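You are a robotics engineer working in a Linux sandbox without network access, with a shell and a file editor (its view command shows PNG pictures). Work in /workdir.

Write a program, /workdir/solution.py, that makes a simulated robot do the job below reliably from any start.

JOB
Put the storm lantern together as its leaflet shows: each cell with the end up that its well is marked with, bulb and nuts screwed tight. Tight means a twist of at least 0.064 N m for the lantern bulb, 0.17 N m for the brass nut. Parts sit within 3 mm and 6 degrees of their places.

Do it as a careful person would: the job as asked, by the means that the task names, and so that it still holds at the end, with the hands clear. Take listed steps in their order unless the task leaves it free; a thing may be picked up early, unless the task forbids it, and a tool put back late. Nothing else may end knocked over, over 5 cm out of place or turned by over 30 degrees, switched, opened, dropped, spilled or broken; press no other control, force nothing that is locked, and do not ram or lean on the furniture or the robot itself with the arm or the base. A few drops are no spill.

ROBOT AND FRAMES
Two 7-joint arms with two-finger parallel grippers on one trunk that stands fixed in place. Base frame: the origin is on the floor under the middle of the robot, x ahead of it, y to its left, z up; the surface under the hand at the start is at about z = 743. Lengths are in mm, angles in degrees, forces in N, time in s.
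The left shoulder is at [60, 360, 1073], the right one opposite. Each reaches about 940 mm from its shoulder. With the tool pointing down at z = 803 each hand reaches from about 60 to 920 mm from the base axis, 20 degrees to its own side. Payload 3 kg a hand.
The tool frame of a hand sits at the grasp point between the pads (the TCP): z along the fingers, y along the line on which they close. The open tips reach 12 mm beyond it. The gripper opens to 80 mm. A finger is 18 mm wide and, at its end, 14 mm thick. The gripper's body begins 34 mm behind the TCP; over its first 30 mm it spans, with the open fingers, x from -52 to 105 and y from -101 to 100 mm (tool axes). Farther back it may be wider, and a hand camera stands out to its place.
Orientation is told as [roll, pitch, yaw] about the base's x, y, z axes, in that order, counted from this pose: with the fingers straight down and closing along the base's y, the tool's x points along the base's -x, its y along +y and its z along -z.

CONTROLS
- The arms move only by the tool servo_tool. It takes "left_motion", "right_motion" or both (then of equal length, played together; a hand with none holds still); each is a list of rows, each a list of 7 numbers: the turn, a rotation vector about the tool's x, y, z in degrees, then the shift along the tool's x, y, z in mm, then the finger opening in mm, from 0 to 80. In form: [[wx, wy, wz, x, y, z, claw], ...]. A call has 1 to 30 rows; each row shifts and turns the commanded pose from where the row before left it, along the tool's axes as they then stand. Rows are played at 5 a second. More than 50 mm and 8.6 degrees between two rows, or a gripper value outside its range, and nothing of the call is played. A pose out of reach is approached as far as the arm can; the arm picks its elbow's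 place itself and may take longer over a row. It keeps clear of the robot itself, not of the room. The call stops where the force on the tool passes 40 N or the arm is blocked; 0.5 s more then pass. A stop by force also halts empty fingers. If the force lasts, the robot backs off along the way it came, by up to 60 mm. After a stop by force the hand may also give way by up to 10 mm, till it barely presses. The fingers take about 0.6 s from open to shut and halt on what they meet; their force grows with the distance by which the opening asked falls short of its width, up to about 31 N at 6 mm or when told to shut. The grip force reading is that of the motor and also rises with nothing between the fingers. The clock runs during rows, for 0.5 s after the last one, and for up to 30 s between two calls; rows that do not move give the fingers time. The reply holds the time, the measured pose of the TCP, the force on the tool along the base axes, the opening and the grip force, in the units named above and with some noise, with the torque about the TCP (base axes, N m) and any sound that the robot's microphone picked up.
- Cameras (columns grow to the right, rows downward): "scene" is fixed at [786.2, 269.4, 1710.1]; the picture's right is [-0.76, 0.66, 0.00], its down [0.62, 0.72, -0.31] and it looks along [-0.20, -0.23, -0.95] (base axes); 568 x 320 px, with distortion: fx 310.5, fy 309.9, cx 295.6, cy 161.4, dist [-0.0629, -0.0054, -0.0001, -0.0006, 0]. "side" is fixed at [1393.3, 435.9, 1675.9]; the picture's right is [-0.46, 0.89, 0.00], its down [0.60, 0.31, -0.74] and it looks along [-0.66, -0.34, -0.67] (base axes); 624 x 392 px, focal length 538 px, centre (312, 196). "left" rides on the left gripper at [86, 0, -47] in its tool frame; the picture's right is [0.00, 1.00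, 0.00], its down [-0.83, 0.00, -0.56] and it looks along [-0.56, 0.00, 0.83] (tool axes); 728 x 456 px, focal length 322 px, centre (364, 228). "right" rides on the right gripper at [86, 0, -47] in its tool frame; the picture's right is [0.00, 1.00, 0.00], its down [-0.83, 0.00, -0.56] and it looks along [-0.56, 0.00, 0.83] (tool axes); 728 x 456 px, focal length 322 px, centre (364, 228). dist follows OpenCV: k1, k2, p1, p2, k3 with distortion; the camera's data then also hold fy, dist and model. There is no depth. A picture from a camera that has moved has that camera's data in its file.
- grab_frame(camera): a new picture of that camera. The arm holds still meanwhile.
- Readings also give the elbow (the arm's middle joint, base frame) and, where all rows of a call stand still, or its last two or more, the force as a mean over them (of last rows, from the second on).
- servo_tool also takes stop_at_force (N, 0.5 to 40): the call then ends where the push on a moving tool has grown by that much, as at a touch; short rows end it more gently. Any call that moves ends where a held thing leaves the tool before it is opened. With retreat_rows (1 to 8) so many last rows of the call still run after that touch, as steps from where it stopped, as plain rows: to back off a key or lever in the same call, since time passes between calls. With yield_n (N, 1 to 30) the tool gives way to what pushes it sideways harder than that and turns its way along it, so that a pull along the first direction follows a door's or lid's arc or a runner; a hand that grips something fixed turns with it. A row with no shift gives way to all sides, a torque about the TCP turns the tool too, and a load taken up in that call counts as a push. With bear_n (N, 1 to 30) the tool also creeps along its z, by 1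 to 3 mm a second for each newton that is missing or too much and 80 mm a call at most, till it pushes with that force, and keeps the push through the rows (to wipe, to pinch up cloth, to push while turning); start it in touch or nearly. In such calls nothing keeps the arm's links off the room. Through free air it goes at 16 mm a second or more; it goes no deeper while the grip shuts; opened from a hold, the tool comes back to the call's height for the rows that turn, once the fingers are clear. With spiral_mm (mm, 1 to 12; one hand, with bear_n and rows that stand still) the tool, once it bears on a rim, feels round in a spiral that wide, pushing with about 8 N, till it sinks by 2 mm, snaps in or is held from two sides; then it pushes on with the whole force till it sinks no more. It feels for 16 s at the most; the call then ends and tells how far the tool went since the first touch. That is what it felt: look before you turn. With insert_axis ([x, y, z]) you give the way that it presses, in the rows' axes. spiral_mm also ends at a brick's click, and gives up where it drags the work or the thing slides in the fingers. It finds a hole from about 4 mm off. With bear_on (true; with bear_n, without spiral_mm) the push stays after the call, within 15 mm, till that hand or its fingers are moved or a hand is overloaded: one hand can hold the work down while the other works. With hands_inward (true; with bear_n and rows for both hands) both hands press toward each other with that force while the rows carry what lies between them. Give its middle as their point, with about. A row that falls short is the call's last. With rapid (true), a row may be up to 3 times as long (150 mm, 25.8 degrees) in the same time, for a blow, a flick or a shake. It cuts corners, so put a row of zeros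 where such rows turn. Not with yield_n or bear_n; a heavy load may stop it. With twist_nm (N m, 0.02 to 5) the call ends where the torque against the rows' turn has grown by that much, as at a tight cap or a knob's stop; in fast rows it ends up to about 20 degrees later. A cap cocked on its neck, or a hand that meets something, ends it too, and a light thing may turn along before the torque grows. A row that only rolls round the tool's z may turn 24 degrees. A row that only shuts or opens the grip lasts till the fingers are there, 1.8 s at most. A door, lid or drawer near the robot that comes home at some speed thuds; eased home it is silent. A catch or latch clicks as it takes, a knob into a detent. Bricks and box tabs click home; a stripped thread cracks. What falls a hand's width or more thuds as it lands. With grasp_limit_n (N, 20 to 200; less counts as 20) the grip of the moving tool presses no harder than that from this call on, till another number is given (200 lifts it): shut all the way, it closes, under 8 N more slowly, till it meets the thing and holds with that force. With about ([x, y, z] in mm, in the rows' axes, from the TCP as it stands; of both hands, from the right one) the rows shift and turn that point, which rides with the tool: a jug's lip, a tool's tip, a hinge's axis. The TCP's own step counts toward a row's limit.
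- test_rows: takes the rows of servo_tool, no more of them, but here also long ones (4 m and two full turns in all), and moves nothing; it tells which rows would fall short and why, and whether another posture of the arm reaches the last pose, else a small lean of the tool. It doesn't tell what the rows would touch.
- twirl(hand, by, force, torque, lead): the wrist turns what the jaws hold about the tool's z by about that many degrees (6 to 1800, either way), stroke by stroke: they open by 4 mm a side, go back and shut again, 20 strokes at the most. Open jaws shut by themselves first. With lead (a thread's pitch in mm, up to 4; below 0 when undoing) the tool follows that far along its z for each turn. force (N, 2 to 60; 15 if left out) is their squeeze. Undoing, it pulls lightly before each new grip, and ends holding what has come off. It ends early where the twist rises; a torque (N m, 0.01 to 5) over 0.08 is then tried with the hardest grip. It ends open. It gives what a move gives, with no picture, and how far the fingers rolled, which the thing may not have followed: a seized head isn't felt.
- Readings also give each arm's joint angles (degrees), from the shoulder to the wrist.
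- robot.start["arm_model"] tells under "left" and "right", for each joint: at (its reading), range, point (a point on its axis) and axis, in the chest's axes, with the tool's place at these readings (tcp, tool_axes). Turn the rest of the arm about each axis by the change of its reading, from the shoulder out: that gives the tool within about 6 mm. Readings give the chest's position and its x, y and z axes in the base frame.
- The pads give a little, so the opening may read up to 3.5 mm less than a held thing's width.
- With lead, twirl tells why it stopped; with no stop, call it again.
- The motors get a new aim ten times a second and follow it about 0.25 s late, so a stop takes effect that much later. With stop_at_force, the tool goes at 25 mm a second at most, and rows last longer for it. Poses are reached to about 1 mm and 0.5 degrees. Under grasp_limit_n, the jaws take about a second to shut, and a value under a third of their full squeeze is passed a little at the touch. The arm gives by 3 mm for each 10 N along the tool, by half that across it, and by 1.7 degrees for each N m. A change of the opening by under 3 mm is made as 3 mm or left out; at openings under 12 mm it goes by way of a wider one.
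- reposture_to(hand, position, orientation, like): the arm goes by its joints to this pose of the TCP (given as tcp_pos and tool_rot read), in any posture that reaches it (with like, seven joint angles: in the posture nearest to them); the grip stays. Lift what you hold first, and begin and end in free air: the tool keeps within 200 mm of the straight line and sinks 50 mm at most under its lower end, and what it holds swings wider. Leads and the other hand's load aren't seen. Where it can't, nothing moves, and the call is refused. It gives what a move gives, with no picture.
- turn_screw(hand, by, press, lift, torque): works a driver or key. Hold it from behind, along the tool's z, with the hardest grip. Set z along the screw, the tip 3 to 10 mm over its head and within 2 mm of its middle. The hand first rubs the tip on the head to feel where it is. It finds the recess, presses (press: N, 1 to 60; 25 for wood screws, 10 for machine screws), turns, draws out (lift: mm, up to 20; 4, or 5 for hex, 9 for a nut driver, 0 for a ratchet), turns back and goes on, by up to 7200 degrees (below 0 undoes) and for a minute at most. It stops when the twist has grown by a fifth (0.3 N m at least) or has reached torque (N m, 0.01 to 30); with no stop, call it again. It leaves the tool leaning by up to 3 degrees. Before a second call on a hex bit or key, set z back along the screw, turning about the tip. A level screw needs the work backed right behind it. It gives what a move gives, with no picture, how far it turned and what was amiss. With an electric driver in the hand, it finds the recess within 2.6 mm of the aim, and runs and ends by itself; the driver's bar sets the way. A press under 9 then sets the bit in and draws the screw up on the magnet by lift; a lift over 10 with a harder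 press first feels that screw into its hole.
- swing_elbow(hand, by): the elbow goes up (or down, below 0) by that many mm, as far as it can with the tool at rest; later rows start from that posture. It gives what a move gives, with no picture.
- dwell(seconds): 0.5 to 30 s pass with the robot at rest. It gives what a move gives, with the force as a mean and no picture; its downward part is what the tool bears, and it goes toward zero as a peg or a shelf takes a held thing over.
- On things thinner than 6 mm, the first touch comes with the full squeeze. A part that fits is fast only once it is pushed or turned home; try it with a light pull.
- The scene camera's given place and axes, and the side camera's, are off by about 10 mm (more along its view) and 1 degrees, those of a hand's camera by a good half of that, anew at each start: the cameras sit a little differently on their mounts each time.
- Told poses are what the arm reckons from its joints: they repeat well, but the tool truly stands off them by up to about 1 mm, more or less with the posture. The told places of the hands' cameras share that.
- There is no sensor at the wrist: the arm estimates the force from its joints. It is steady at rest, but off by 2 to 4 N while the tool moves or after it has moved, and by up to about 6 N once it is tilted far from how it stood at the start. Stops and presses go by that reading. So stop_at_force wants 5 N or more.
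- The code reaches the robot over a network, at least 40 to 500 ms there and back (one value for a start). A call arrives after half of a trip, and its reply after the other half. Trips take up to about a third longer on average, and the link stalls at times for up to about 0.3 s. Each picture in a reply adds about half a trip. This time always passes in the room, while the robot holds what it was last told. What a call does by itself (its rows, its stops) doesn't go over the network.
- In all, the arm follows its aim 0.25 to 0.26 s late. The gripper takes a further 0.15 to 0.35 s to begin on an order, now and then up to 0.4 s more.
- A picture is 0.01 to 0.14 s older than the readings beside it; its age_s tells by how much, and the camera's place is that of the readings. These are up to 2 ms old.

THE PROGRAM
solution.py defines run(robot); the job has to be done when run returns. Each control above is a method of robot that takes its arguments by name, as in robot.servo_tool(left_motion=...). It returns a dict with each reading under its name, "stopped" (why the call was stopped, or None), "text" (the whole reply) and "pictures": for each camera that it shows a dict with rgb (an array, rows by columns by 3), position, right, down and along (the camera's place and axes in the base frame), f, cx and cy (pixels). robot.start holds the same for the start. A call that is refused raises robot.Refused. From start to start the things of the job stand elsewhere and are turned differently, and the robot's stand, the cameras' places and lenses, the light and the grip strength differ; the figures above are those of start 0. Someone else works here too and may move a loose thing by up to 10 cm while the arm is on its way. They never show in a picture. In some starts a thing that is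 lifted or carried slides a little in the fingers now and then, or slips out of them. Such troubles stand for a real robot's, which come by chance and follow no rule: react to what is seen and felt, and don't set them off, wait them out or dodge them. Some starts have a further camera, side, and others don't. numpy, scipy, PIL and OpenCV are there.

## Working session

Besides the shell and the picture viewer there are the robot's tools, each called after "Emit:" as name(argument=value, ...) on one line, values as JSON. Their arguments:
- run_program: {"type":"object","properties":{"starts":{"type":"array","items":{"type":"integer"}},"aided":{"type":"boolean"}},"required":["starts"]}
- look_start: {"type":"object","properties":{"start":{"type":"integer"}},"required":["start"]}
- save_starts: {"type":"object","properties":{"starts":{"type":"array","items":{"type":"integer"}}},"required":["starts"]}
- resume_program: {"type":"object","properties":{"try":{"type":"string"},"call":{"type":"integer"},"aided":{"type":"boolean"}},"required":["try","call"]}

Start 0 reads:
t: 0.0
left_tcp_pos: [462.2, 266.9, 1044.7]
left_tool_rot: [0.0, 0.0, 0.0]
left_contact_force: [0.0, 0.0, 0.0]
left_wrist_torque: [0.0, 0.0, 0.0]
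left_grip_width: 79.9
left_finger_force: 0.1
left_joint angles: [5.3, -21.9, 7.5, 145.5, 3.3, 56.2, 10.4]
left_elbow: [16.8, 353.0, 1396.9]
right_tcp_pos: [553.8, -157.0, 1071.3]
right_tool_rot: [0.0, 0.0, 0.0]
right_contact_force: [0.0, 0.0, 0.0]
right_wrist_torque: [0.0, 0.0, 0.0]
right_grip_width: 79.9
right_finger_force: 0.0
right_joint angles: [18.0, -2.3, 4.3, 121.2, 0.2, 61.1, 22.2]
right_elbow: [123.8, -332.9, 1392.1]
chest position: [0.0, 0.1, 1073.1]
chest axes: [[1.0, -0.0002, 0.0], [0.0002, 1.0, 0.0], [0.0, 0.0, 1.0]]
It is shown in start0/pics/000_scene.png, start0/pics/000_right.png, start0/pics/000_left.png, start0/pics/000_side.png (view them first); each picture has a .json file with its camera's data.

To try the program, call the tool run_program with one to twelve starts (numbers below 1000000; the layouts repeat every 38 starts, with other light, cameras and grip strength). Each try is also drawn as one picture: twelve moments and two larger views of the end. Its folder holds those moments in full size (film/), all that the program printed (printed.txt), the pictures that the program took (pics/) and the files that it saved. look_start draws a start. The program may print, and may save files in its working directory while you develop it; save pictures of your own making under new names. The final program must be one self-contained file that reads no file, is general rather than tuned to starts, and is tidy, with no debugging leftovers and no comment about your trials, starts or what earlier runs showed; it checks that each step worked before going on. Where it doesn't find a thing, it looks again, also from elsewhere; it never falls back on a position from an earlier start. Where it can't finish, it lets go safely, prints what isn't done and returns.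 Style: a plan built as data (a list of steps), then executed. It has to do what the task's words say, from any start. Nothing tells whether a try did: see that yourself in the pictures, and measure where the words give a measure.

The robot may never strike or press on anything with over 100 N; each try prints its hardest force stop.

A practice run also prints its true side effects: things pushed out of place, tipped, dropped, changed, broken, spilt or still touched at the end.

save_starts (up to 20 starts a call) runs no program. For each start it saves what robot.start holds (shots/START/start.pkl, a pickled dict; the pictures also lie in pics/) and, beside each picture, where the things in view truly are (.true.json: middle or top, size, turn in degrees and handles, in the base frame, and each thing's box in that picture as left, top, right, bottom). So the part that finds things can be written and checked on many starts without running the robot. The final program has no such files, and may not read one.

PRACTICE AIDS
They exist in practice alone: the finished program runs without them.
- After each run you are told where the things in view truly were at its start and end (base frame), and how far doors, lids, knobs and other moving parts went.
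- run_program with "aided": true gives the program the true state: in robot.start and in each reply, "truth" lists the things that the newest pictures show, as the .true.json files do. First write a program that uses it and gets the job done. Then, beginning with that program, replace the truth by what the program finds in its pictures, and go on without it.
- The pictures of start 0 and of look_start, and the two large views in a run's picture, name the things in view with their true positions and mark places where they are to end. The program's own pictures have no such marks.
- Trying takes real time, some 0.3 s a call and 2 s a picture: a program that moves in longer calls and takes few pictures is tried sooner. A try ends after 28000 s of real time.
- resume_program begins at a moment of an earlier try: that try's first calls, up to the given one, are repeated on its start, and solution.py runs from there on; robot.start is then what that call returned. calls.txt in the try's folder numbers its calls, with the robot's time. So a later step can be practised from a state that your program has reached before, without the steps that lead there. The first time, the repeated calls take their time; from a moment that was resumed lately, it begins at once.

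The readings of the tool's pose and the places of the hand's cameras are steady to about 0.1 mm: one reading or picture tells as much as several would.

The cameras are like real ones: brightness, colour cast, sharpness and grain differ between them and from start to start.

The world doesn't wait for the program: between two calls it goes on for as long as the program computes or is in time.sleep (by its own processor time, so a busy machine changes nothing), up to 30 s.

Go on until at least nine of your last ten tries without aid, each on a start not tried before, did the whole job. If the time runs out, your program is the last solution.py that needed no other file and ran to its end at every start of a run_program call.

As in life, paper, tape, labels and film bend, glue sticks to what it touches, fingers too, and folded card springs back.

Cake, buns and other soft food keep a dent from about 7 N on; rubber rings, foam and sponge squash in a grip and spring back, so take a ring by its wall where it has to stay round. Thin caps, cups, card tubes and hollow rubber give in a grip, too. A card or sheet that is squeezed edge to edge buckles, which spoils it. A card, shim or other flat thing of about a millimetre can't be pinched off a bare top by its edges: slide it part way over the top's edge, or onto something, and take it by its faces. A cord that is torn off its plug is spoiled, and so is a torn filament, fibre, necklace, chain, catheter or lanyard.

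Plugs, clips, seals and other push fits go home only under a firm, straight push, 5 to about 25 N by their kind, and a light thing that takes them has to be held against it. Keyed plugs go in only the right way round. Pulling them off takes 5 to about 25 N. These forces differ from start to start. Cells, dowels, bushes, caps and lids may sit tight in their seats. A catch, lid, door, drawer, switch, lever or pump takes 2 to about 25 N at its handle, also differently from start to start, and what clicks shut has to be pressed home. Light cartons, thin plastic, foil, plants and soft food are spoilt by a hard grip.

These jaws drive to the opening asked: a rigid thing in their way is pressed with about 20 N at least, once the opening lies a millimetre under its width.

```bash
cd /workdir; ls -laR . | head -50; cat start0/pics/*.json; nproc; free -g; python3 -V; pip list 2>/dev/null
```

```text
.:
total 16
drwxr-xr-x  4 agent agent 4096 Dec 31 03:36 .
drwxr-xr-x 22 root  root  4096 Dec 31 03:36 ..
drwxr-xr-x  2 agent agent 4096 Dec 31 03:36 pics
drwxr-xr-x  3 agent agent 4096 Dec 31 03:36 start0

./pics:
total 8
drwxr-xr-x 2 agent agent 4096 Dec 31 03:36 .
drwxr-xr-x 4 agent agent 4096 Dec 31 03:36 ..

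./start0:
total 12
drwxr-xr-x 3 agent agent 4096 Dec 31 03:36 .
drwxr-xr-x 4 agent agent 4096 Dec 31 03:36 ..
drwxr-xr-x 2 agent agent 4096 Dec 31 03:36 pics

./start0/pics:
total 1672
drwxr-xr-x 2 agent agent   4096 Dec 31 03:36 .
drwxr-xr-x 3 agent agent   4096 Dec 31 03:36 ..
-rw-r--r-- 1 agent agent    194 Jan  1  1970 000_left.json
-rw-r--r-- 1 agent agent 480383 Jan  1  1970 000_left.png
-rw-r--r-- 1 agent agent    192 Jan  1  1970 000_right.json
-rw-r--r-- 1 agent agent 465555 Jan  1  1970 000_right.png
-rw-r--r-- 1 agent agent    276 Jan  1  1970 000_scene.json
-rw-r--r-- 1 agent agent 302687 Jan  1  1970 000_scene.png
-rw-r--r-- 1 agent agent    196 Jan  1  1970 000_side.json
-rw-r--r-- 1 agent agent 433590 Jan  1  1970 000_side.png
{"position": [377.5, 265.8, 1092.5], "right": [0.0006, 1.0, 0.0002], "down": [0.8268, -0.0005, 0.5626], "along": [0.5626, -0.0002, -0.8268], "f": 322.3, "cx": 364.0, "cy": 228.0, "age_s": 0.033}{"position": [468.2, -156.7, 1118.3], "right": [0.0003, 1.0, -0.0005], "down": [0.8268, 0.0, 0.5626], "along": [0.5626, -0.0006, -0.8268], "f": 322.3, "cx": 364.0, "cy": 228.0, "age_s": 0.015}{"position": [786.2, 269.4, 1710.1], "right": [-0.7554, 0.6553, 0.0], "down": [0.624, 0.7193, -0.3053], "along": [-0.2001, -0.2307, -0.9522], "f": 310.5, "cx": 295.6, "cy": 161.4, "fy": 309.9, "dist": [-0.0629, -0.0054, -0.0001, -0.0006, 0], "model": "radial", "age_s": 0.043}{"position": [1393.3, 435.9, 1675.9], "right": [-0.4557, 0.8902, 0.0], "down": [0.5996, 0.3069, -0.7391], "along": [-0.6579, -0.3368, -0.6736], "f": 538.5, "cx": 312.0, "cy": 196.0, "age_s": 0.02}2
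               total        used        free      shared  buff/cache   available
Mem:               3           0           3           0           0           3
Swap:              0           0           0
Python 3.13.15
```

View /workdir/start0/pics/000_scene.png

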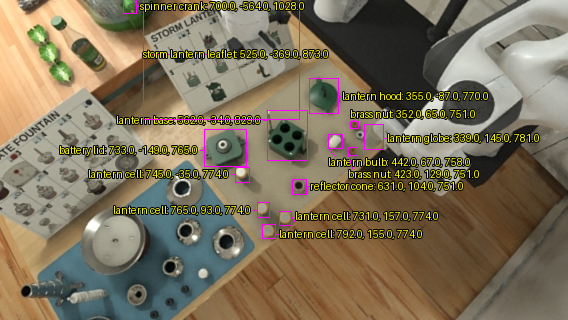

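View /workdir/start0/pics/000_right.png

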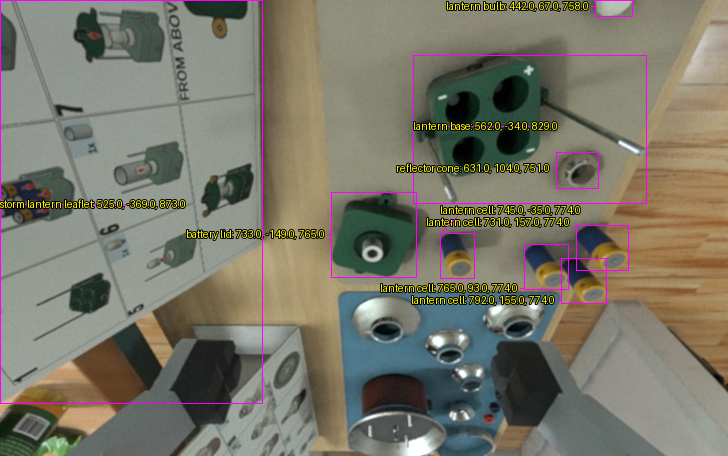

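View /workdir/start0/pics/000_left.png

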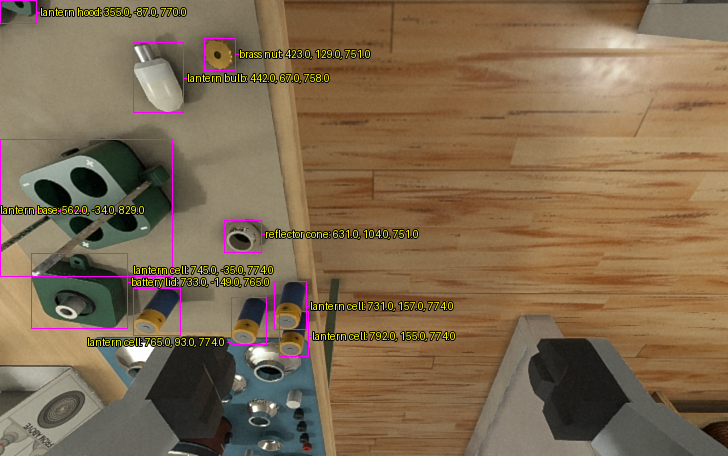

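View /workdir/start0/pics/000_side.png

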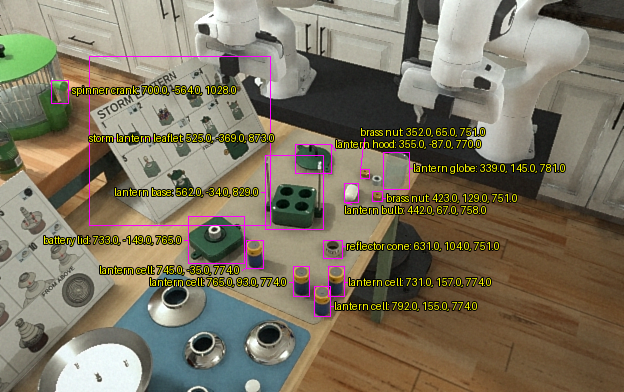

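Emit:
save_starts(starts=[0,1,2,3,4,5,6,7,8,9,10,11,12,13,14,15,16,17,18,19])

```text
shots/0: start.pkl, pics/000_scene.true.json, pics/000_right.true.json, pics/000_left.true.json, pics/000_side.true.json
shots/1: start.pkl, pics/000_scene.true.json, pics/000_right.true.json, pics/000_left.true.json, pics/000_side.true.json
shots/2: start.pkl, pics/000_scene.true.json, pics/000_right.true.json, pics/000_left.true.json, pics/000_side.true.json
shots/3: start.pkl, pics/000_scene.true.json, pics/000_right.true.json, pics/000_left.true.json, pics/000_side.true.json
shots/4: start.pkl, pics/000_scene.true.json, pics/000_right.true.json, pics/000_left.true.json, pics/000_side.true.json
shots/5: start.pkl, pics/000_scene.true.json, pics/000_right.true.json, pics/000_left.true.json, pics/000_side.true.json
shots/6: start.pkl, pics/000_scene.true.json, pics/000_right.true.json, pics/000_left.true.json, pics/000_side.true.json
shots/7: start.pkl, pics/000_scene.true.json, pics/000_right.true.json, pics/000_left.true.json, pics/000_side.true.json
shots/8: start.pkl, pics/000_scene.true.json, pics/000_right.true.json, pics/000_left.true.json, pics/000_side.true.json
shots/9: start.pkl, pics/000_scene.true.json, pics/000_right.true.json, pics/000_left.true.json, pics/000_side.true.json
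shots/10: start.pkl, pics/000_scene.true.json, pics/000_right.true.json, pics/000_left.true.json, pics/000_side.true.json
shots/11: start.pkl, pics/000_scene.true.json, pics/000_right.true.json, pics/000_left.true.json, pics/000_side.true.json
shots/12: start.pkl, pics/000_scene.true.json, pics/000_right.true.json, pics/000_left.true.json, pics/000_side.true.json
shots/13: start.pkl, pics/000_scene.true.json, pics/000_right.true.json, pics/000_left.true.json, pics/000_side.true.json
shots/14: start.pkl, pics/000_scene.true.json, pics/000_right.true.json, pics/000_left.true.json, pics/000_side.true.json
shots/15: start.pkl, pics/000_scene.true.json, pics/000_right.true.json, pics/000_left.true.json, pics/000_side.true.json
shots/16: start.pkl, pics/000_scene.true.json, pics/000_right.true.json, pics/000_left.true.json, pics/000_side.true.json
shots/17: start.pkl, pics/000_scene.true.json, pics/000_right.true.json, pics/000_left.true.json, pics/000_side.true.json
shots/18: start.pkl, pics/000_scene.true.json, pics/000_right.true.json, pics/000_left.true.json, pics/000_side.true.json
shots/19: start.pkl, pics/000_scene.true.json, pics/000_right.true.json, pics/000_left.true.json, pics/000_side.true.json
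```

```bash
cd /workdir; ls shots/0 shots/0/pics; cat shots/0/pics/000_scene.true.json; python3 -c "
import pickle
d=pickle.load(open('shots/0/start.pkl','rb'))
for k,v in d.items():
    if k=='pictures':
        for c,p in v.items(): print(c,{a:(b if a!='rgb' else b.shape) for a,b in p.items()})
    else: print(k,v)
"
```

```text
shots/0:
pics
start.pkl

shots/0/pics:
000_left.json
000_left.png
000_left.true.json
000_right.json
000_right.png
000_right.true.json
000_scene.json
000_scene.png
000_scene.true.json
000_side.json
000_side.png
000_side.true.json
{"time_s": 0.0, "things": [{"name": "lantern base", "centre": [562.0, -34.0, 829.0], "size": [142.0, 100.0, 172.0], "yaw": -73.0, "tilt": 0, "foot_top_z": [743.0, 915.0], "box": [267, 110, 307, 160]}, {"name": "lantern cell", "centre": [792.0, 155.0, 774.0], "size": [33.0, 33.0, 61.0], "yaw": 101.0, "tilt": 0, "foot_top_z": [743.0, 804.0], "box": [262, 224, 275, 238]}, {"name": "lantern cell", "centre": [731.0, 157.0, 774.0], "size": [33.0, 33.0, 61.0], "yaw": 51.0, "tilt": 0, "foot_top_z": [743.0, 804.0], "box": [279, 211, 291, 225]}, {"name": "lantern cell", "centre": [765.0, 93.0, 774.0], "size": [33.0, 33.0, 61.0], "yaw": -156.0, "tilt": 0, "foot_top_z": [743.0, 804.0], "box": [257, 202, 269, 217]}, {"name": "lantern cell", "centre": [745.0, -35.0, 774.0], "size": [33.0, 33.0, 61.0], "yaw": 150.0, "tilt": 0, "foot_top_z": [743.0, 804.0], "box": [235, 167, 249, 182]}, {"name": "battery lid", "centre": [733.0, -149.0, 765.0], "size": [142.0, 100.0, 44.0], "yaw": -17.0, "tilt": 0, "foot_top_z": [743.0, 787.0], "box": [204, 129, 246, 166]}, {"name": "reflector cone", "centre": [631.0, 104.0, 751.0], "size": [44.0, 44.0, 17.0], "yaw": -74.0, "tilt": 0, "foot_top_z": [743.0, 760.0], "box": [292, 179, 306, 194]}, {"name":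 "lantern globe", "centre": [339.0, 145.0, 781.0], "size": [59.0, 59.0, 76.0], "yaw": 129.0, "tilt": 0, "foot_top_z": [743.0, 819.0], "box": [364, 124, 383, 149]}, {"name": "lantern hood", "centre": [355.0, -87.0, 770.0], "size": [142.0, 100.0, 54.0], "yaw": 63.0, "tilt": 0, "foot_top_z": [743.0, 797.0], "box": [309, 78, 338, 113]}, {"name": "lantern bulb", "centre": [442.0, 67.0, 758.0], "size": [30.0, 30.0, 58.0], "yaw": 10.0, "tilt": 90, "foot_top_z": [743.0, 773.0], "box": [328, 134, 342, 148]}, {"name": "brass nut", "centre": [423.0, 129.0, 751.0], "size": [25.0, 25.0, 16.0], "yaw": 75.0, "tilt": 0, "foot_top_z": [743.0, 759.0], "box": [348, 147, 357, 155]}, {"name": "brass nut", "centre": [352.0, 65.0, 751.0], "size": [25.0, 25.0, 16.0], "yaw": -94.0, "tilt": 0, "foot_top_z": [743.0, 759.0], "box": [350, 121, 358, 128]}, {"name": "storm lantern leaflet", "centre": [525.0, -369.0, 873.0], "size": [420.0, 193.0, 265.0], "yaw": 170.0, "tilt": 0, "foot_top_z": [740.0, 1005.0], "box": [143, -15, 299, 119]}, {"name": "spinner crank", "centre": [700.0, -564.0, 1028.0], "handles": [[700.0, -556.0, 1035.0]], "moves": "turns", "axis": [0.0, 1.0, 0.0], "pivot": [700.0, -596.0, 985.0], "now": 0.0, "shut_open": [0.0, 360.0], "box": [123, -2, 136, 13]}]}stopped None
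text t: 0.0
left_tcp_pos: [462.2, 266.9, 1044.7]
left_tool_rot: [0.0, 0.0, 0.0]
left_contact_force: [0.0, 0.0, 0.0]
left_wrist_torque: [0.0, 0.0, 0.0]
left_grip_width: 79.9
left_finger_force: 0.1
left_joint angles: [5.3, -21.9, 7.5, 145.5, 3.3, 56.2, 10.4]
left_elbow: [16.8, 353.0, 1396.9]
right_tcp_pos: [553.8, -157.0, 1071.3]
right_tool_rot: [0.0, 0.0, 0.0]
right_contact_force: [0.0, 0.0, 0.0]
right_wrist_torque: [0.0, 0.0, 0.0]
right_grip_width: 79.9
right_finger_force: 0.0
right_joint angles: [18.0, -2.3, 4.3, 121.2, 0.2, 61.1, 22.2]
right_elbow: [123.8, -332.9, 1392.1]
chest position: [0.0, 0.1, 1073.1]
chest axes: [[1.0, -0.0002, 0.0], [0.0002, 1.0, 0.0], [0.0, 0.0, 1.0]]
t 0.0
left_tcp_pos [462.2, 266.9, 1044.7]
left_tool_rot [0.0, 0.0, 0.0]
left_contact_force [0.0, 0.0, 0.0]
left_wrist_torque [0.0, 0.0, 0.0]
left_grip_width 79.9
left_finger_force 0.1
left_joint angles [5.3, -21.9, 7.5, 145.5, 3.3, 56.2, 10.4]
left_elbow [16.8, 353.0, 1396.9]
right_tcp_pos [553.8, -157.0, 1071.3]
right_tool_rot [0.0, 0.0, 0.0]
right_contact_force [0.0, 0.0, 0.0]
right_wrist_torque [0.0, 0.0, 0.0]
right_grip_width 79.9
right_finger_force 0.0
right_joint angles [18.0, -2.3, 4.3, 121.2, 0.2, 61.1, 22.2]
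right_elbow [123.8, -332.9, 1392.1]
chest position [0.0, 0.1, 1073.1]
chest axes [[1.0, -0.0002, 0.0], [0.0002, 1.0, 0.0], [0.0, 0.0, 1.0]]
scene {'position': array([ 786.2,  269.4, 1710.1]), 'right': array([-0.7554,  0.6553,  0.    ]), 'down': array([ 0.624 ,  0.7193, -0.3053]), 'along': array([-0.2001, -0.2307, -0.9522]), 'f': 310.5, 'cx': 295.6, 'cy': 161.4, 'fy': 309.9, 'dist': array([-0.0629, -0.0054, -0.0001, -0.0006,  0.    ]), 'model': 'radial', 'age_s': 0.043, 'rgb': (320, 568, 3)}
right {'position': array([ 468.2, -156.7, 1118.3]), 'right': array([ 3.e-04,  1.e+00, -5.e-04]), 'down': array([0.8268, 0.    , 0.5626]), 'along': array([ 5.626e-01, -6.000e-04, -8.268e-01]), 'f': 322.3, 'cx': 364.0, 'cy': 228.0, 'age_s': 0.015, 'rgb': (456, 728, 3)}
left {'position': array([ 377.5,  265.8, 1092.5]), 'right': array([6.e-04, 1.e+00, 2.e-04]), 'down': array([ 8.268e-01, -5.000e-04,  5.626e-01]), 'along': array([ 5.626e-01, -2.000e-04, -8.268e-01]), 'f': 322.3, 'cx': 364.0, 'cy': 228.0, 'age_s': 0.033, 'rgb': (456, 728, 3)}
side {'position': array([1393.3,  435.9, 1675.9]), 'right': array([-0.4557,  0.8902,  0.    ]), 'down': array([ 0.5996,  0.3069, -0.7391]), 'along': array([-0.6579, -0.3368, -0.6736]), 'f': 538.5, 'cx': 312.0, 'cy': 196.0, 'age_s': 0.02, 'rgb': (392, 624, 3)}
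arm_model {'left': {'at': [5.3, -21.87, 7.47, 145.51, 3.33, 56.24, 10.36], 'range': [[-164.0, 164.0], [-99.0, 99.0], [-164.0, 164.0], [6.0, 174.0], [-164.0, 164.0], [-33.0, 179.0], [-209.0, 119.0]], 'point': [[60.0, 360.0, 0.0], [60.0, 360.0, 0.0], [-57.2, 370.9, 293.3], [17.4, 353.2, 323.7], [375.6, 282.7, 178.8], [375.6, 282.7, 178.8], [462.1, 266.8, 71.8]], 'axis': [[0.0, 0.0, -1.0], [0.0924, 0.9957, 0.0], [0.3709, -0.0344, -0.9281], [0.2117, 0.9761, 0.0484], [-0.8177, 0.1498, 0.5558], [0.1803, 0.9836, 0.0001], [0.0001, -0.0001, 1.0]], 'slides': [False, False, False, False, False, False, False], 'tcp': [462.1, 266.9, -28.2], 'tool_axes': [[-1.0, 0.0005, 0.0001], [0.0005, 1.0, 0.0001], [-0.0001, 0.0001, -1.0]]}, 'right': {'at': [18.0, -2.26, 4.32, 121.21, 0.18, 61.06, 22.25], 'range': [[-164.0, 164.0], [-99.0, 99.0], [-164.0, 164.0], [6.0, 174.0], [-164.0, 164.0], [-33.0, 179.0], [-209.0, 119.0]], 'point': [[60.0, -360.0, 0.0], [60.0, -360.0, 0.0], [48.2, -363.8, 315.8], [124.4, -332.5, 319.0], [472.3, -190.1, 205.2], [472.3, -190.1, 205.2], [553.8, -156.8, 98.2]], 'axis': [[0.0, 0.0, 1.0], [-0.309, 0.9511, 0.0], [-0.0374, -0.0122, 0.9992], [-0.3797, 0.9251, -0.003], [0.8099, 0.3309, -0.4842], [-0.3783, 0.9257, -0.0002], [-0.0003, -0.0003, -1.0]], 'slides': [False, False, False, False, False, False, False], 'tcp': [553.7, -156.9, -1.8], 'tool_axes': [[-1.0, 0.0004, 0.0003], [0.0004, 1.0, -0.0003], [-0.0003, -0.0003, -1.0]]}}
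```

Emit:
save_starts(starts=[20,21,22,23,24,25,26,27,28,29,30,31,32,33,34,35,36,37])

```text
shots/20: start.pkl, pics/000_scene.true.json, pics/000_right.true.json, pics/000_left.true.json, pics/000_side.true.json
shots/21: start.pkl, pics/000_scene.true.json, pics/000_right.true.json, pics/000_left.true.json, pics/000_side.true.json
shots/22: start.pkl, pics/000_scene.true.json, pics/000_right.true.json, pics/000_left.true.json, pics/000_side.true.json
shots/23: start.pkl, pics/000_scene.true.json, pics/000_right.true.json, pics/000_left.true.json, pics/000_side.true.json
shots/24: start.pkl, pics/000_scene.true.json, pics/000_right.true.json, pics/000_left.true.json, pics/000_side.true.json
shots/25: start.pkl, pics/000_scene.true.json, pics/000_right.true.json, pics/000_left.true.json, pics/000_side.true.json
shots/26: start.pkl, pics/000_scene.true.json, pics/000_right.true.json, pics/000_left.true.json, pics/000_side.true.json
shots/27: start.pkl, pics/000_scene.true.json, pics/000_right.true.json, pics/000_left.true.json, pics/000_side.true.json
shots/28: start.pkl, pics/000_scene.true.json, pics/000_right.true.json, pics/000_left.true.json, pics/000_side.true.json
shots/29: start.pkl, pics/000_scene.true.json, pics/000_right.true.json, pics/000_left.true.json, pics/000_side.true.json
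shots/30: start.pkl, pics/000_scene.true.json, pics/000_right.true.json, pics/000_left.true.json, pics/000_side.true.json
shots/31: start.pkl, pics/000_scene.true.json, pics/000_right.true.json, pics/000_left.true.json, pics/000_side.true.json
shots/32: start.pkl, pics/000_scene.true.json, pics/000_right.true.json, pics/000_left.true.json, pics/000_side.true.json
shots/33: start.pkl, pics/000_scene.true.json, pics/000_right.true.json, pics/000_left.true.json, pics/000_side.true.json
shots/34: start.pkl, pics/000_scene.true.json, pics/000_right.true.json, pics/000_left.true.json, pics/000_side.true.json
shots/35: start.pkl, pics/000_scene.true.json, pics/000_right.true.json, pics/000_left.true.json, pics/000_side.true.json
shots/36: start.pkl, pics/000_scene.true.json, pics/000_right.true.json, pics/000_left.true.json, pics/000_side.true.json
shots/37: start.pkl, pics/000_scene.true.json, pics/000_right.true.json, pics/000_left.true.json, pics/000_side.true.json
```

```bash
cd /workdir; cat > lst.py <<'E'
import json,glob,pickle,sys
for s in range(38):
    T={}
    fs=glob.glob(f'shots/{s}/pics/*.true.json')
    if not fs: continue
    for f in fs:
        for t in json.load(open(f))['things']:
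            T[(t['name'],tuple(t['centre']))]=t
    d=pickle.load(open(f'shots/{s}/start.pkl','rb'))
    print('==',s,list(d['pictures']),d['left_tcp_pos'],d['right_tcp_pos'],d['chest position'], d['pictures']['scene']['position'],d['pictures']['scene']['rgb'].shape,d['pictures']['left']['rgb'].shape,d['pictures']['left']['f'])
    print('   ', '; '.join(f"{k[0].replace('lantern ','')} {[int(x) for x in k[1]]} y{t.get('yaw')} t{t.get('tilt')}" + (f" {t.get('size')}" if s<6 else '') for k,t in sorted(T.items())))
E
python3 lst.py | head -30
```

```text
== 0 ['scene', 'right', 'left', 'side'] [462.2, 266.9, 1044.7] [553.8, -157.0, 1071.3] [0.0, 0.1, 1073.1] [ 786.2  269.4 1710.1] (320, 568, 3) (456, 728, 3) 322.3
    battery lid [733, -149, 765] y-17.0 t0 [142.0, 100.0, 44.0]; brass nut [352, 65, 751] y-94.0 t0 [25.0, 25.0, 16.0]; brass nut [423, 129, 751] y75.0 t0 [25.0, 25.0, 16.0]; base [562, -34, 829] y-73.0 t0 [142.0, 100.0, 172.0]; bulb [442, 67, 758] y10.0 t90 [30.0, 30.0, 58.0]; cell [731, 157, 774] y51.0 t0 [33.0, 33.0, 61.0]; cell [745, -35, 774] y150.0 t0 [33.0, 33.0, 61.0]; cell [765, 93, 774] y-156.0 t0 [33.0, 33.0, 61.0]; cell [792, 155, 774] y101.0 t0 [33.0, 33.0, 61.0]; globe [339, 145, 781] y129.0 t0 [59.0, 59.0, 76.0]; hood [355, -87, 770] y63.0 t0 [142.0, 100.0, 54.0]; reflector cone [631, 104, 751] y-74.0 t0 [44.0, 44.0, 17.0]; spinner crank [700, -564, 1028] yNone tNone None; storm leaflet [525, -369, 873] y170.0 t0 [420.0, 193.0, 265.0]
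== 1 ['scene', 'right', 'left', 'side'] [649.2, 236.3, 1007.7] [558.0, -187.2, 1019.9] [0.1, -0.2, 1073.0] [ 652.9  -51.6 2098.6] (320, 568, 3) (456, 728, 3) 322.3
    battery lid [702, -57, 765] y-155.0 t0 [142.0, 100.0, 44.0]; brass nut [641, 127, 751] y-113.0 t0 [25.0, 25.0, 16.0]; brass nut [642, 78, 751] y-119.0 t0 [25.0, 25.0, 16.0]; base [532, -87, 829] y92.0 t0 [142.0, 100.0, 172.0]; bulb [379, 52, 758] y134.0 t90 [30.0, 30.0, 58.0]; cell [551, 87, 774] y150.0 t0 [33.0, 33.0, 61.0]; cell [715, 118, 774] y-175.0 t0 [33.0, 33.0, 61.0]; cell [741, 65, 774] y-166.0 t0 [33.0, 33.0, 61.0]; cell [818, 155, 774] y92.0 t0 [33.0, 33.0, 61.0]; globe [294, 105, 781] y111.0 t0 [59.0, 59.0, 76.0]; hood [349, -99, 770] y27.0 t0 [142.0, 100.0, 54.0]; large tier [907, 97, 756] y180.0 t0 [104.0, 104.0, 27.0]; largest tier [915, -123, 756] y180.0 t0 [122.0, 122.0, 27.0]; reflector cone [479, 29, 751] y-166.0 t0 [44.0, 44.0, 17.0]; storm leaflet [490, -384, 873] y178.0 t0 [420.0, 193.0, 265.0]
== 2 ['scene', 'right', 'left', 'side'] [558.4, 202.1, 1060.8] [637.3, -277.6, 1023.7] [0.0, 0.0, 1073.1] [ 692.8 -140.9 1726.7] (320, 568, 3) (456, 728, 3) 322.3
    battery lid [721, -51, 765] y102.0 t0 [142.0, 100.0, 44.0]; brass nut [487, 163, 751] y-137.0 t0 [25.0, 25.0, 16.0]; brass nut [645, 73, 751] y10.0 t0 [25.0, 25.0, 16.0]; base [499, -63, 829] y-17.0 t0 [142.0, 100.0, 172.0]; bulb [490, 73, 758] y-170.0 t90 [30.0, 30.0, 58.0]; cell [610, 157, 774] y-119.0 t0 [33.0, 33.0, 61.0]; cell [691, 130, 774] y-131.0 t0 [33.0, 33.0, 61.0]; cell [796, 126, 774] y-99.0 t0 [33.0, 33.0, 61.0]; cell [851, 45, 774] y8.0 t0 [33.0, 33.0, 61.0]; globe [333, 119, 781] y6.0 t0 [59.0, 59.0, 76.0]; hood [333, -25, 770] y97.0 t0 [142.0, 100.0, 54.0]; reflector cone [412, 131, 751] y176.0 t0 [44.0, 44.0, 17.0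]; salad oil bottle [880, -520, 999] y80.0 t0 [56.0, 56.0, 198.0]; salad spinner [700, -673, 980] y90.0 t0 [250.0, 236.0, 160.0]; spinner crank [700, -514, 1028] yNone tNone None; storm leaflet [664, -317, 873] y-172.0 t0 [420.0, 193.0, 265.0]
== 3 ['scene', 'right', 'left', 'side'] [562.9, 162.2, 1053.6] [589.3, -277.4, 1107.7] [-0.1, 0.0, 1073.1] [ 596.2  -78.1 1764.5] (320, 568, 3) (456, 728, 3) 322.3
    battery lid [755, -151, 765] y102.0 t0 [142.0, 100.0, 44.0]; brass nut [295, 161, 751] y96.0 t0 [25.0, 25.0, 16.0]; brass nut [414, -17, 751] y113.0 t0 [25.0, 25.0, 16.0]; base [501, -126, 829] y-180.0 t0 [142.0, 100.0, 172.0]; bulb [408, 88, 758] y-135.0 t90 [30.0, 30.0, 58.0]; cell [598, 105, 774] y138.0 t0 [33.0, 33.0, 61.0]; cell [693, 158, 774] y93.0 t0 [33.0, 33.0, 61.0]; cell [784, 0, 774] y-164.0 t0 [33.0, 33.0, 61.0]; cell [784, 84, 774] y7.0 t0 [33.0, 33.0, 61.0]; globe [319, 31, 781] y-12.0 t0 [59.0, 59.0, 76.0]; hood [330, -150, 770] y65.0 t0 [142.0, 100.0, 54.0]; reflector cone [662, 21, 751] y-79.0 t0 [44.0, 44.0, 17.0]; salad oil bottle [880, -570, 999] y80.0 t0 [56.0, 56.0, 198.0]; storm leaflet [536, -383, 873] y173.0 t0 [420.0, 193.0, 265.0]
== 4 ['scene', 'right', 'left', 'side'] [541.4, 250.6, 1051.5] [590.4, -200.4, 1016.1] [0.0, 0.1, 1073.0] [ 796.2  217.5 1803.8] (320, 568, 3) (456, 728, 3) 322.3
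    battery lid [793, -83, 765] y70.0 t0 [142.0, 100.0, 44.0]; brass nut [694, 103, 751] y-63.0 t0 [25.0, 25.0, 16.0]; brass nut [715, 29, 751] y7.0 t0 [25.0, 25.0, 16.0]; base [621, -124, 829] y-113.0 t0 [142.0, 100.0, 172.0]; bulb [520, 148, 758] y63.0 t90 [30.0, 30.0, 58.0]; cell [613, 34, 774] y-25.0 t0 [33.0, 33.0, 61.0]; cell [779, 115, 774] y93.0 t0 [33.0, 33.0, 61.0]; cell [830, 62, 774] y-92.0 t0 [33.0, 33.0, 61.0]; cell [896, 62, 774] y171.0 t0 [33.0, 33.0, 61.0]; globe [388, 149, 781] y38.0 t0 [59.0, 59.0, 76.0]; hood [450, 9, 770] y-109.0 t0 [142.0, 100.0, 54.0]; reflector cone [697, 162, 751] y-86.0 t0 [44.0, 44.0, 17.0]; spinner crank [800, -564, 1028] yNone tNone None; storm leaflet [731, -392, 873] y175.0 t0 [420.0, 193.0, 265.0]
== 5 ['scene', 'right', 'left', 'side'] [480.9, 259.2, 1095.5] [568.1, -179.0, 1026.0] [0.1, 0.1, 1072.9] [ 686.9  205.7 1762. ] (320, 568, 3) (456, 728, 3) 322.3
    battery lid [787, -13, 765] y-179.0 t0 [142.0, 100.0, 44.0]; brass nut [392, 224, 751] y-8.0 t42 [25.0, 25.0, 16.0]; brass nut [600, 215, 751] y152.0 t0 [25.0, 25.0, 16.0]; base [612, -52, 829] y-176.0 t0 [142.0, 100.0, 172.0]; bulb [545, 126, 758] y-121.0 t90 [30.0, 30.0, 58.0]; cell [673, 84, 774] y122.0 t0 [33.0, 33.0, 61.0]; cell [741, 104, 774] y-173.0 t0 [33.0, 33.0, 61.0]; cell [792, -114, 774] y-43.0 t0 [33.0, 33.0, 61.0]; cell [826, 91, 774] y33.0 t0 [33.0, 33.0, 61.0]; globe [458, 128, 781] y22.0 t0 [59.0, 59.0, 76.0]; hood [414, -8, 770] y77.0 t0 [142.0, 100.0, 54.0]; reflector cone [677, 198, 751] y147.0 t0 [44.0, 44.0, 17.0]; spinner crank [750, -514, 1028] yNone tNone None; storm leaflet [626, -319, 873] y-169.0 t0 [420.0, 193.0, 265.0]
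== 6 ['scene', 'right', 'left', 'side'] [637.0, 225.6, 1087.3] [473.8, -218.6, 1070.6] [0.1, -0.0, 1073.2] [ 813.5  198.8 1727.7] (320, 568, 3) (456, 728, 3) 322.3
    battery lid [757, -114, 765] y-30.0 t0; brass nut [356, 162, 751] y-157.0 t0; brass nut [534, -3, 751] y-146.0 t0; base [578, -148, 829] y121.0 t0; bulb [571, 148, 758] y66.0 t90; cell [402, 31, 774] y66.0 t0; cell [650, 3, 774] y151.0 t0; cell [725, 33, 774] y-147.0 t0; cell [813, 70, 774] y-65.0 t0; globe [303, 67, 781] y-111.0 t0; hood [386, -147, 770] y-110.0 t0; reflector cone [717, 110, 751] y-148.0 t0; spinner crank [750, -564, 1028] yNone tNone; storm leaflet [646, -386, 873] y-172.0 t0
== 7 ['scene', 'right', 'left', 'side'] [520.9, 297.3, 1029.9] [533.9, -217.5, 1008.6] [0.2, -0.1, 1072.9] [ 714.3  196.4 1745.9] (320, 568, 3) (456, 728, 3) 322.3
    battery lid [791, -37, 765] y-179.0 t0; brass nut [540, 108, 751] y137.0 t0; brass nut [686, 221, 750] y33.0 t15; base [642, -23, 829] y-91.0 t0; bulb [655, 97, 758] y-102.0 t90; cell [737, 110, 774] y-66.0 t0; cell [805, 120, 774] y-44.0 t0; cell [868, 191, 774] y-134.0 t0; cell [872, 76, 774] y80.0 t0; globe [328, 161, 781] y-179.0 t0; hood [408, -2, 770] y-134.0 t0; reflector cone [623, 173, 751] y178.0 t0; spinner crank [750, -514, 1028] yNone tNone; storm leaflet [696, -329, 873] y-169.0 t0
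== 8 ['scene', 'right', 'left', 'side'] [577.3, 241.8, 1015.1] [544.6, -191.3, 1034.1] [0.0, -0.2, 1073.1] [ 808.6  196.6 1709.1] (320, 568, 3) (456, 728, 3) 322.3
    battery lid [781, -64, 765] y174.0 t0; brass nut [415, 193, 751] y34.0 t0; brass nut [484, -37, 751] y13.0 t0; base [618, 82, 829] y-6.0 t0; bulb [492, 66, 758] y61.0 t90; cell [628, 206, 774] y6.0 t0; cell [636, -87, 774] y10.0 t0; cell [774, 85, 774] y-95.0 t0; cell [796, 203, 774] y157.0 t0; globe [347, 118, 781] y-162.0 t0; hood [389, -23, 770] y-86.0 t0; reflector cone [550, -96, 751] y38.0 t0; spinner crank [750, -514, 1028] yNone tNone; storm leaflet [586, -326, 873] y168.0 t0
== 9 ['scene', 'right', 'left', 'side'] [530.8, 177.6, 1063.9] [574.9, -321.6, 1105.4] [-0.0, -0.2, 1072.9] [ 649.1 -383.7 1708.8] (320, 568, 3) (456, 728, 3) 322.3
    auger cap [625, 313, 757] y-90.0 t0; battery lid [841, 43, 765] y-90.0 t0; brass nut [633, -242, 751] y166.0 t0; brass nut [879, -193, 751] y111.0 t0; base [742, -219, 829] y0.0 t0; bulb [796, -93, 758] y94.0 t90; cell [617, 33, 774] y-12.0 t0; cell [632, -127, 774] y6.0 t0; cell [688, 19, 774] y-28.0 t0; cell [765, 192, 774] y23.0 t0; globe [701, -353, 781] y36.0 t0; hood [866, -375, 770] y83.0 t0; large tier [653, 207, 756] y-90.0 t0; reflector cone [697, -71, 751] y41.0 t0; small tier [757, 281, 756] y-90.0 t0; thumb nut [625, 383, 751] y-90.0 t0
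== 10 ['scene', 'right', 'left', 'side'] [488.8, 231.6, 1038.3] [492.8, -187.5, 1066.3] [0.0, -0.0, 1073.0] [ 706.7  203.7 1741.1] (320, 568, 3) (456, 728, 3) 322.3
    battery lid [722, -70, 765] y29.0 t0; brass nut [291, 98, 751] y32.0 t0; brass nut [299, 166, 751] y86.0 t0; base [535, -58, 829] y104.0 t0; bulb [600, 79, 758] y-10.0 t90; cell [412, 206, 774] y10.0 t0; cell [678, 50, 774] y142.0 t0; cell [759, 110, 774] y144.0 t0; cell [820, 118, 774] y107.0 t0; globe [490, 120, 781] y60.0 t0; hood [326, -49, 770] y-63.0 t0; reflector cone [644, 165, 751] y-68.0 t0; spinner crank [700, -514, 1028] yNone tNone; storm leaflet [650, -321, 873] y-171.0 t0
== 11 ['scene', 'right', 'left', 'side'] [479.6, 73.3, 1030.0] [555.7, -326.4, 1106.9] [0.1, -0.1, 1072.9] [ 710.3   29.  1745.7] (320, 568, 3) (456, 728, 3) 322.3
    battery lid [750, -236, 765] y-126.0 t0; brass nut [543, -83, 751] y140.0 t0; brass nut [561, -26, 751] y89.0 t0; base [568, -211, 829] y162.0 t0; bulb [438, 28, 758] y-80.0 t90; cell [677, -51, 774] y-19.0 t0; cell [700, 53, 774] y145.0 t0; cell [802, 17, 774] y112.0 t0; cell [868, -109, 774] y141.0 t0; globe [332, 28, 781] y-165.0 t0; hood [389, -182, 770] y180.0 t0; reflector cone [426, -48, 751] y69.0 t0; spinner crank [750, -664, 1028] yNone tNone; storm leaflet [539, -476, 873] y174.0 t0
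== 12 ['scene', 'right', 'left', 'side'] [594.8, 166.3, 1076.0] [623.1, -298.6, 1080.5] [-0.0, -0.1, 1072.9] [ 448.4  -57.4 1738. ] (320, 568, 3) (456, 728, 3) 322.3
    battery lid [733, -102, 765] y-99.0 t0; brass nut [256, 9, 751] y169.0 t0; brass nut [459, 79, 751] y-27.0 t0; base [595, -105, 829] y-79.0 t0; bulb [536, 101, 758] y-166.0 t90; cell [695, 38, 774] y155.0 t0; cell [754, 96, 774] y81.0 t0; cell [784, 180, 772] y158.0 t9; cell [839, -17, 774] y-52.0 t0; globe [332, 32, 781] y156.0 t0; hood [355, -119, 770] y68.0 t0; lid [880, -570, 1093] y80.0 t0; reflector cone [485, -72, 751] y130.0 t0; salad oil bottle [880, -570, 999] y80.0 t0; spinner crank [700, -564, 1028] yNone tNone; storm leaflet [613, -380, 873] y-173.0 t0
== 13 ['scene', 'right', 'left', 'side'] [478.8, 77.6, 1050.3] [580.3, -343.3, 1005.6] [-0.0, -0.0, 1073.1] [ 802.   193.1 1677.5] (320, 568, 3) (456, 728, 3) 322.3
    battery lid [788, -109, 765] y-175.0 t0; brass nut [405, 91, 751] y-147.0 t0; brass nut [542, 68, 751] y103.0 t0; base [578, -145, 829] y150.0 t0; bulb [520, -24, 758] y-162.0 t90; cell [623, 29, 774] y37.0 t0; cell [790, -15, 774] y97.0 t0; cell [806, 97, 774] y149.0 t0; cell [833, -213, 774] y-131.0 t0; globe [395, 17, 781] y174.0 t0; hood [346, -121, 770] y-119.0 t0; reflector cone [696, 27, 751] y127.0 t0; salad oil bottle [930, -620, 999] y80.0 t0; spinner crank [750, -614, 1028] yNone tNone; storm leaflet [575, -421, 873] y-173.0 t0
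== 14 ['scene', 'right', 'left', 'side'] [482.0, 218.9, 1105.5] [597.0, -302.5, 1024.8] [-0.0, 0.1, 1073.0] [ 954.   287.4 2015. ] (320, 568, 3) (456, 728, 3) 322.3
    battery lid [759, -103, 765] y-12.0 t0; brass nut [345, 8, 751] y38.0 t0; brass nut [555, 73, 751] y49.0 t0; base [581, -74, 829] y-112.0 t0; bulb [442, 33, 758] y-124.0 t90; cell [613, 88, 774] y-147.0 t0; cell [740, 26, 774] y89.0 t0; cell [836, 110, 774] y-180.0 t0; cell [853, 44, 774] y-80.0 t0; globe [346, 103, 781] y-179.0 t0; hood [403, -123, 770] y-112.0 t0; lid [930, -570, 1093] y80.0 t0; reflector cone [718, 90, 751] y-46.0 t0; salad oil bottle [930, -570, 999] y80.0 t0; spinner crank [750, -564, 1028] yNone tNone; storm leaflet [618, -382, 873] y180.0 t0Traceback (most recent call last):
  File "/workdir/lst.py", line 11, in <module>
    print('   ', '; '.join(f"{k[0].replace('lantern ','')} {[int(x) for x in k[1]]} y{t.get('yaw')} t{t.get('tilt')}" + (f" {t.get('size')}" if s<6 else '') for k,t in sorted(T.items())))
    ~~~~~^^^^^^^^^^^^^^^^^^^^^^^^^^^^^^^^^^^^^^^^^^^^^^^^^^^^^^^^^^^^^^^^^^^^^^^^^^^^^^^^^^^^^^^^^^^^^^^^^^^^^^^^^^^^^^^^^^^^^^^^^^^^^^^^^^^^^^^^^^^^^^^^^^^^^^^^^^^^^^^^^^^^^^^^^^^^^^^^^^
BrokenPipeError: [Errno 32] Broken pipe
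```

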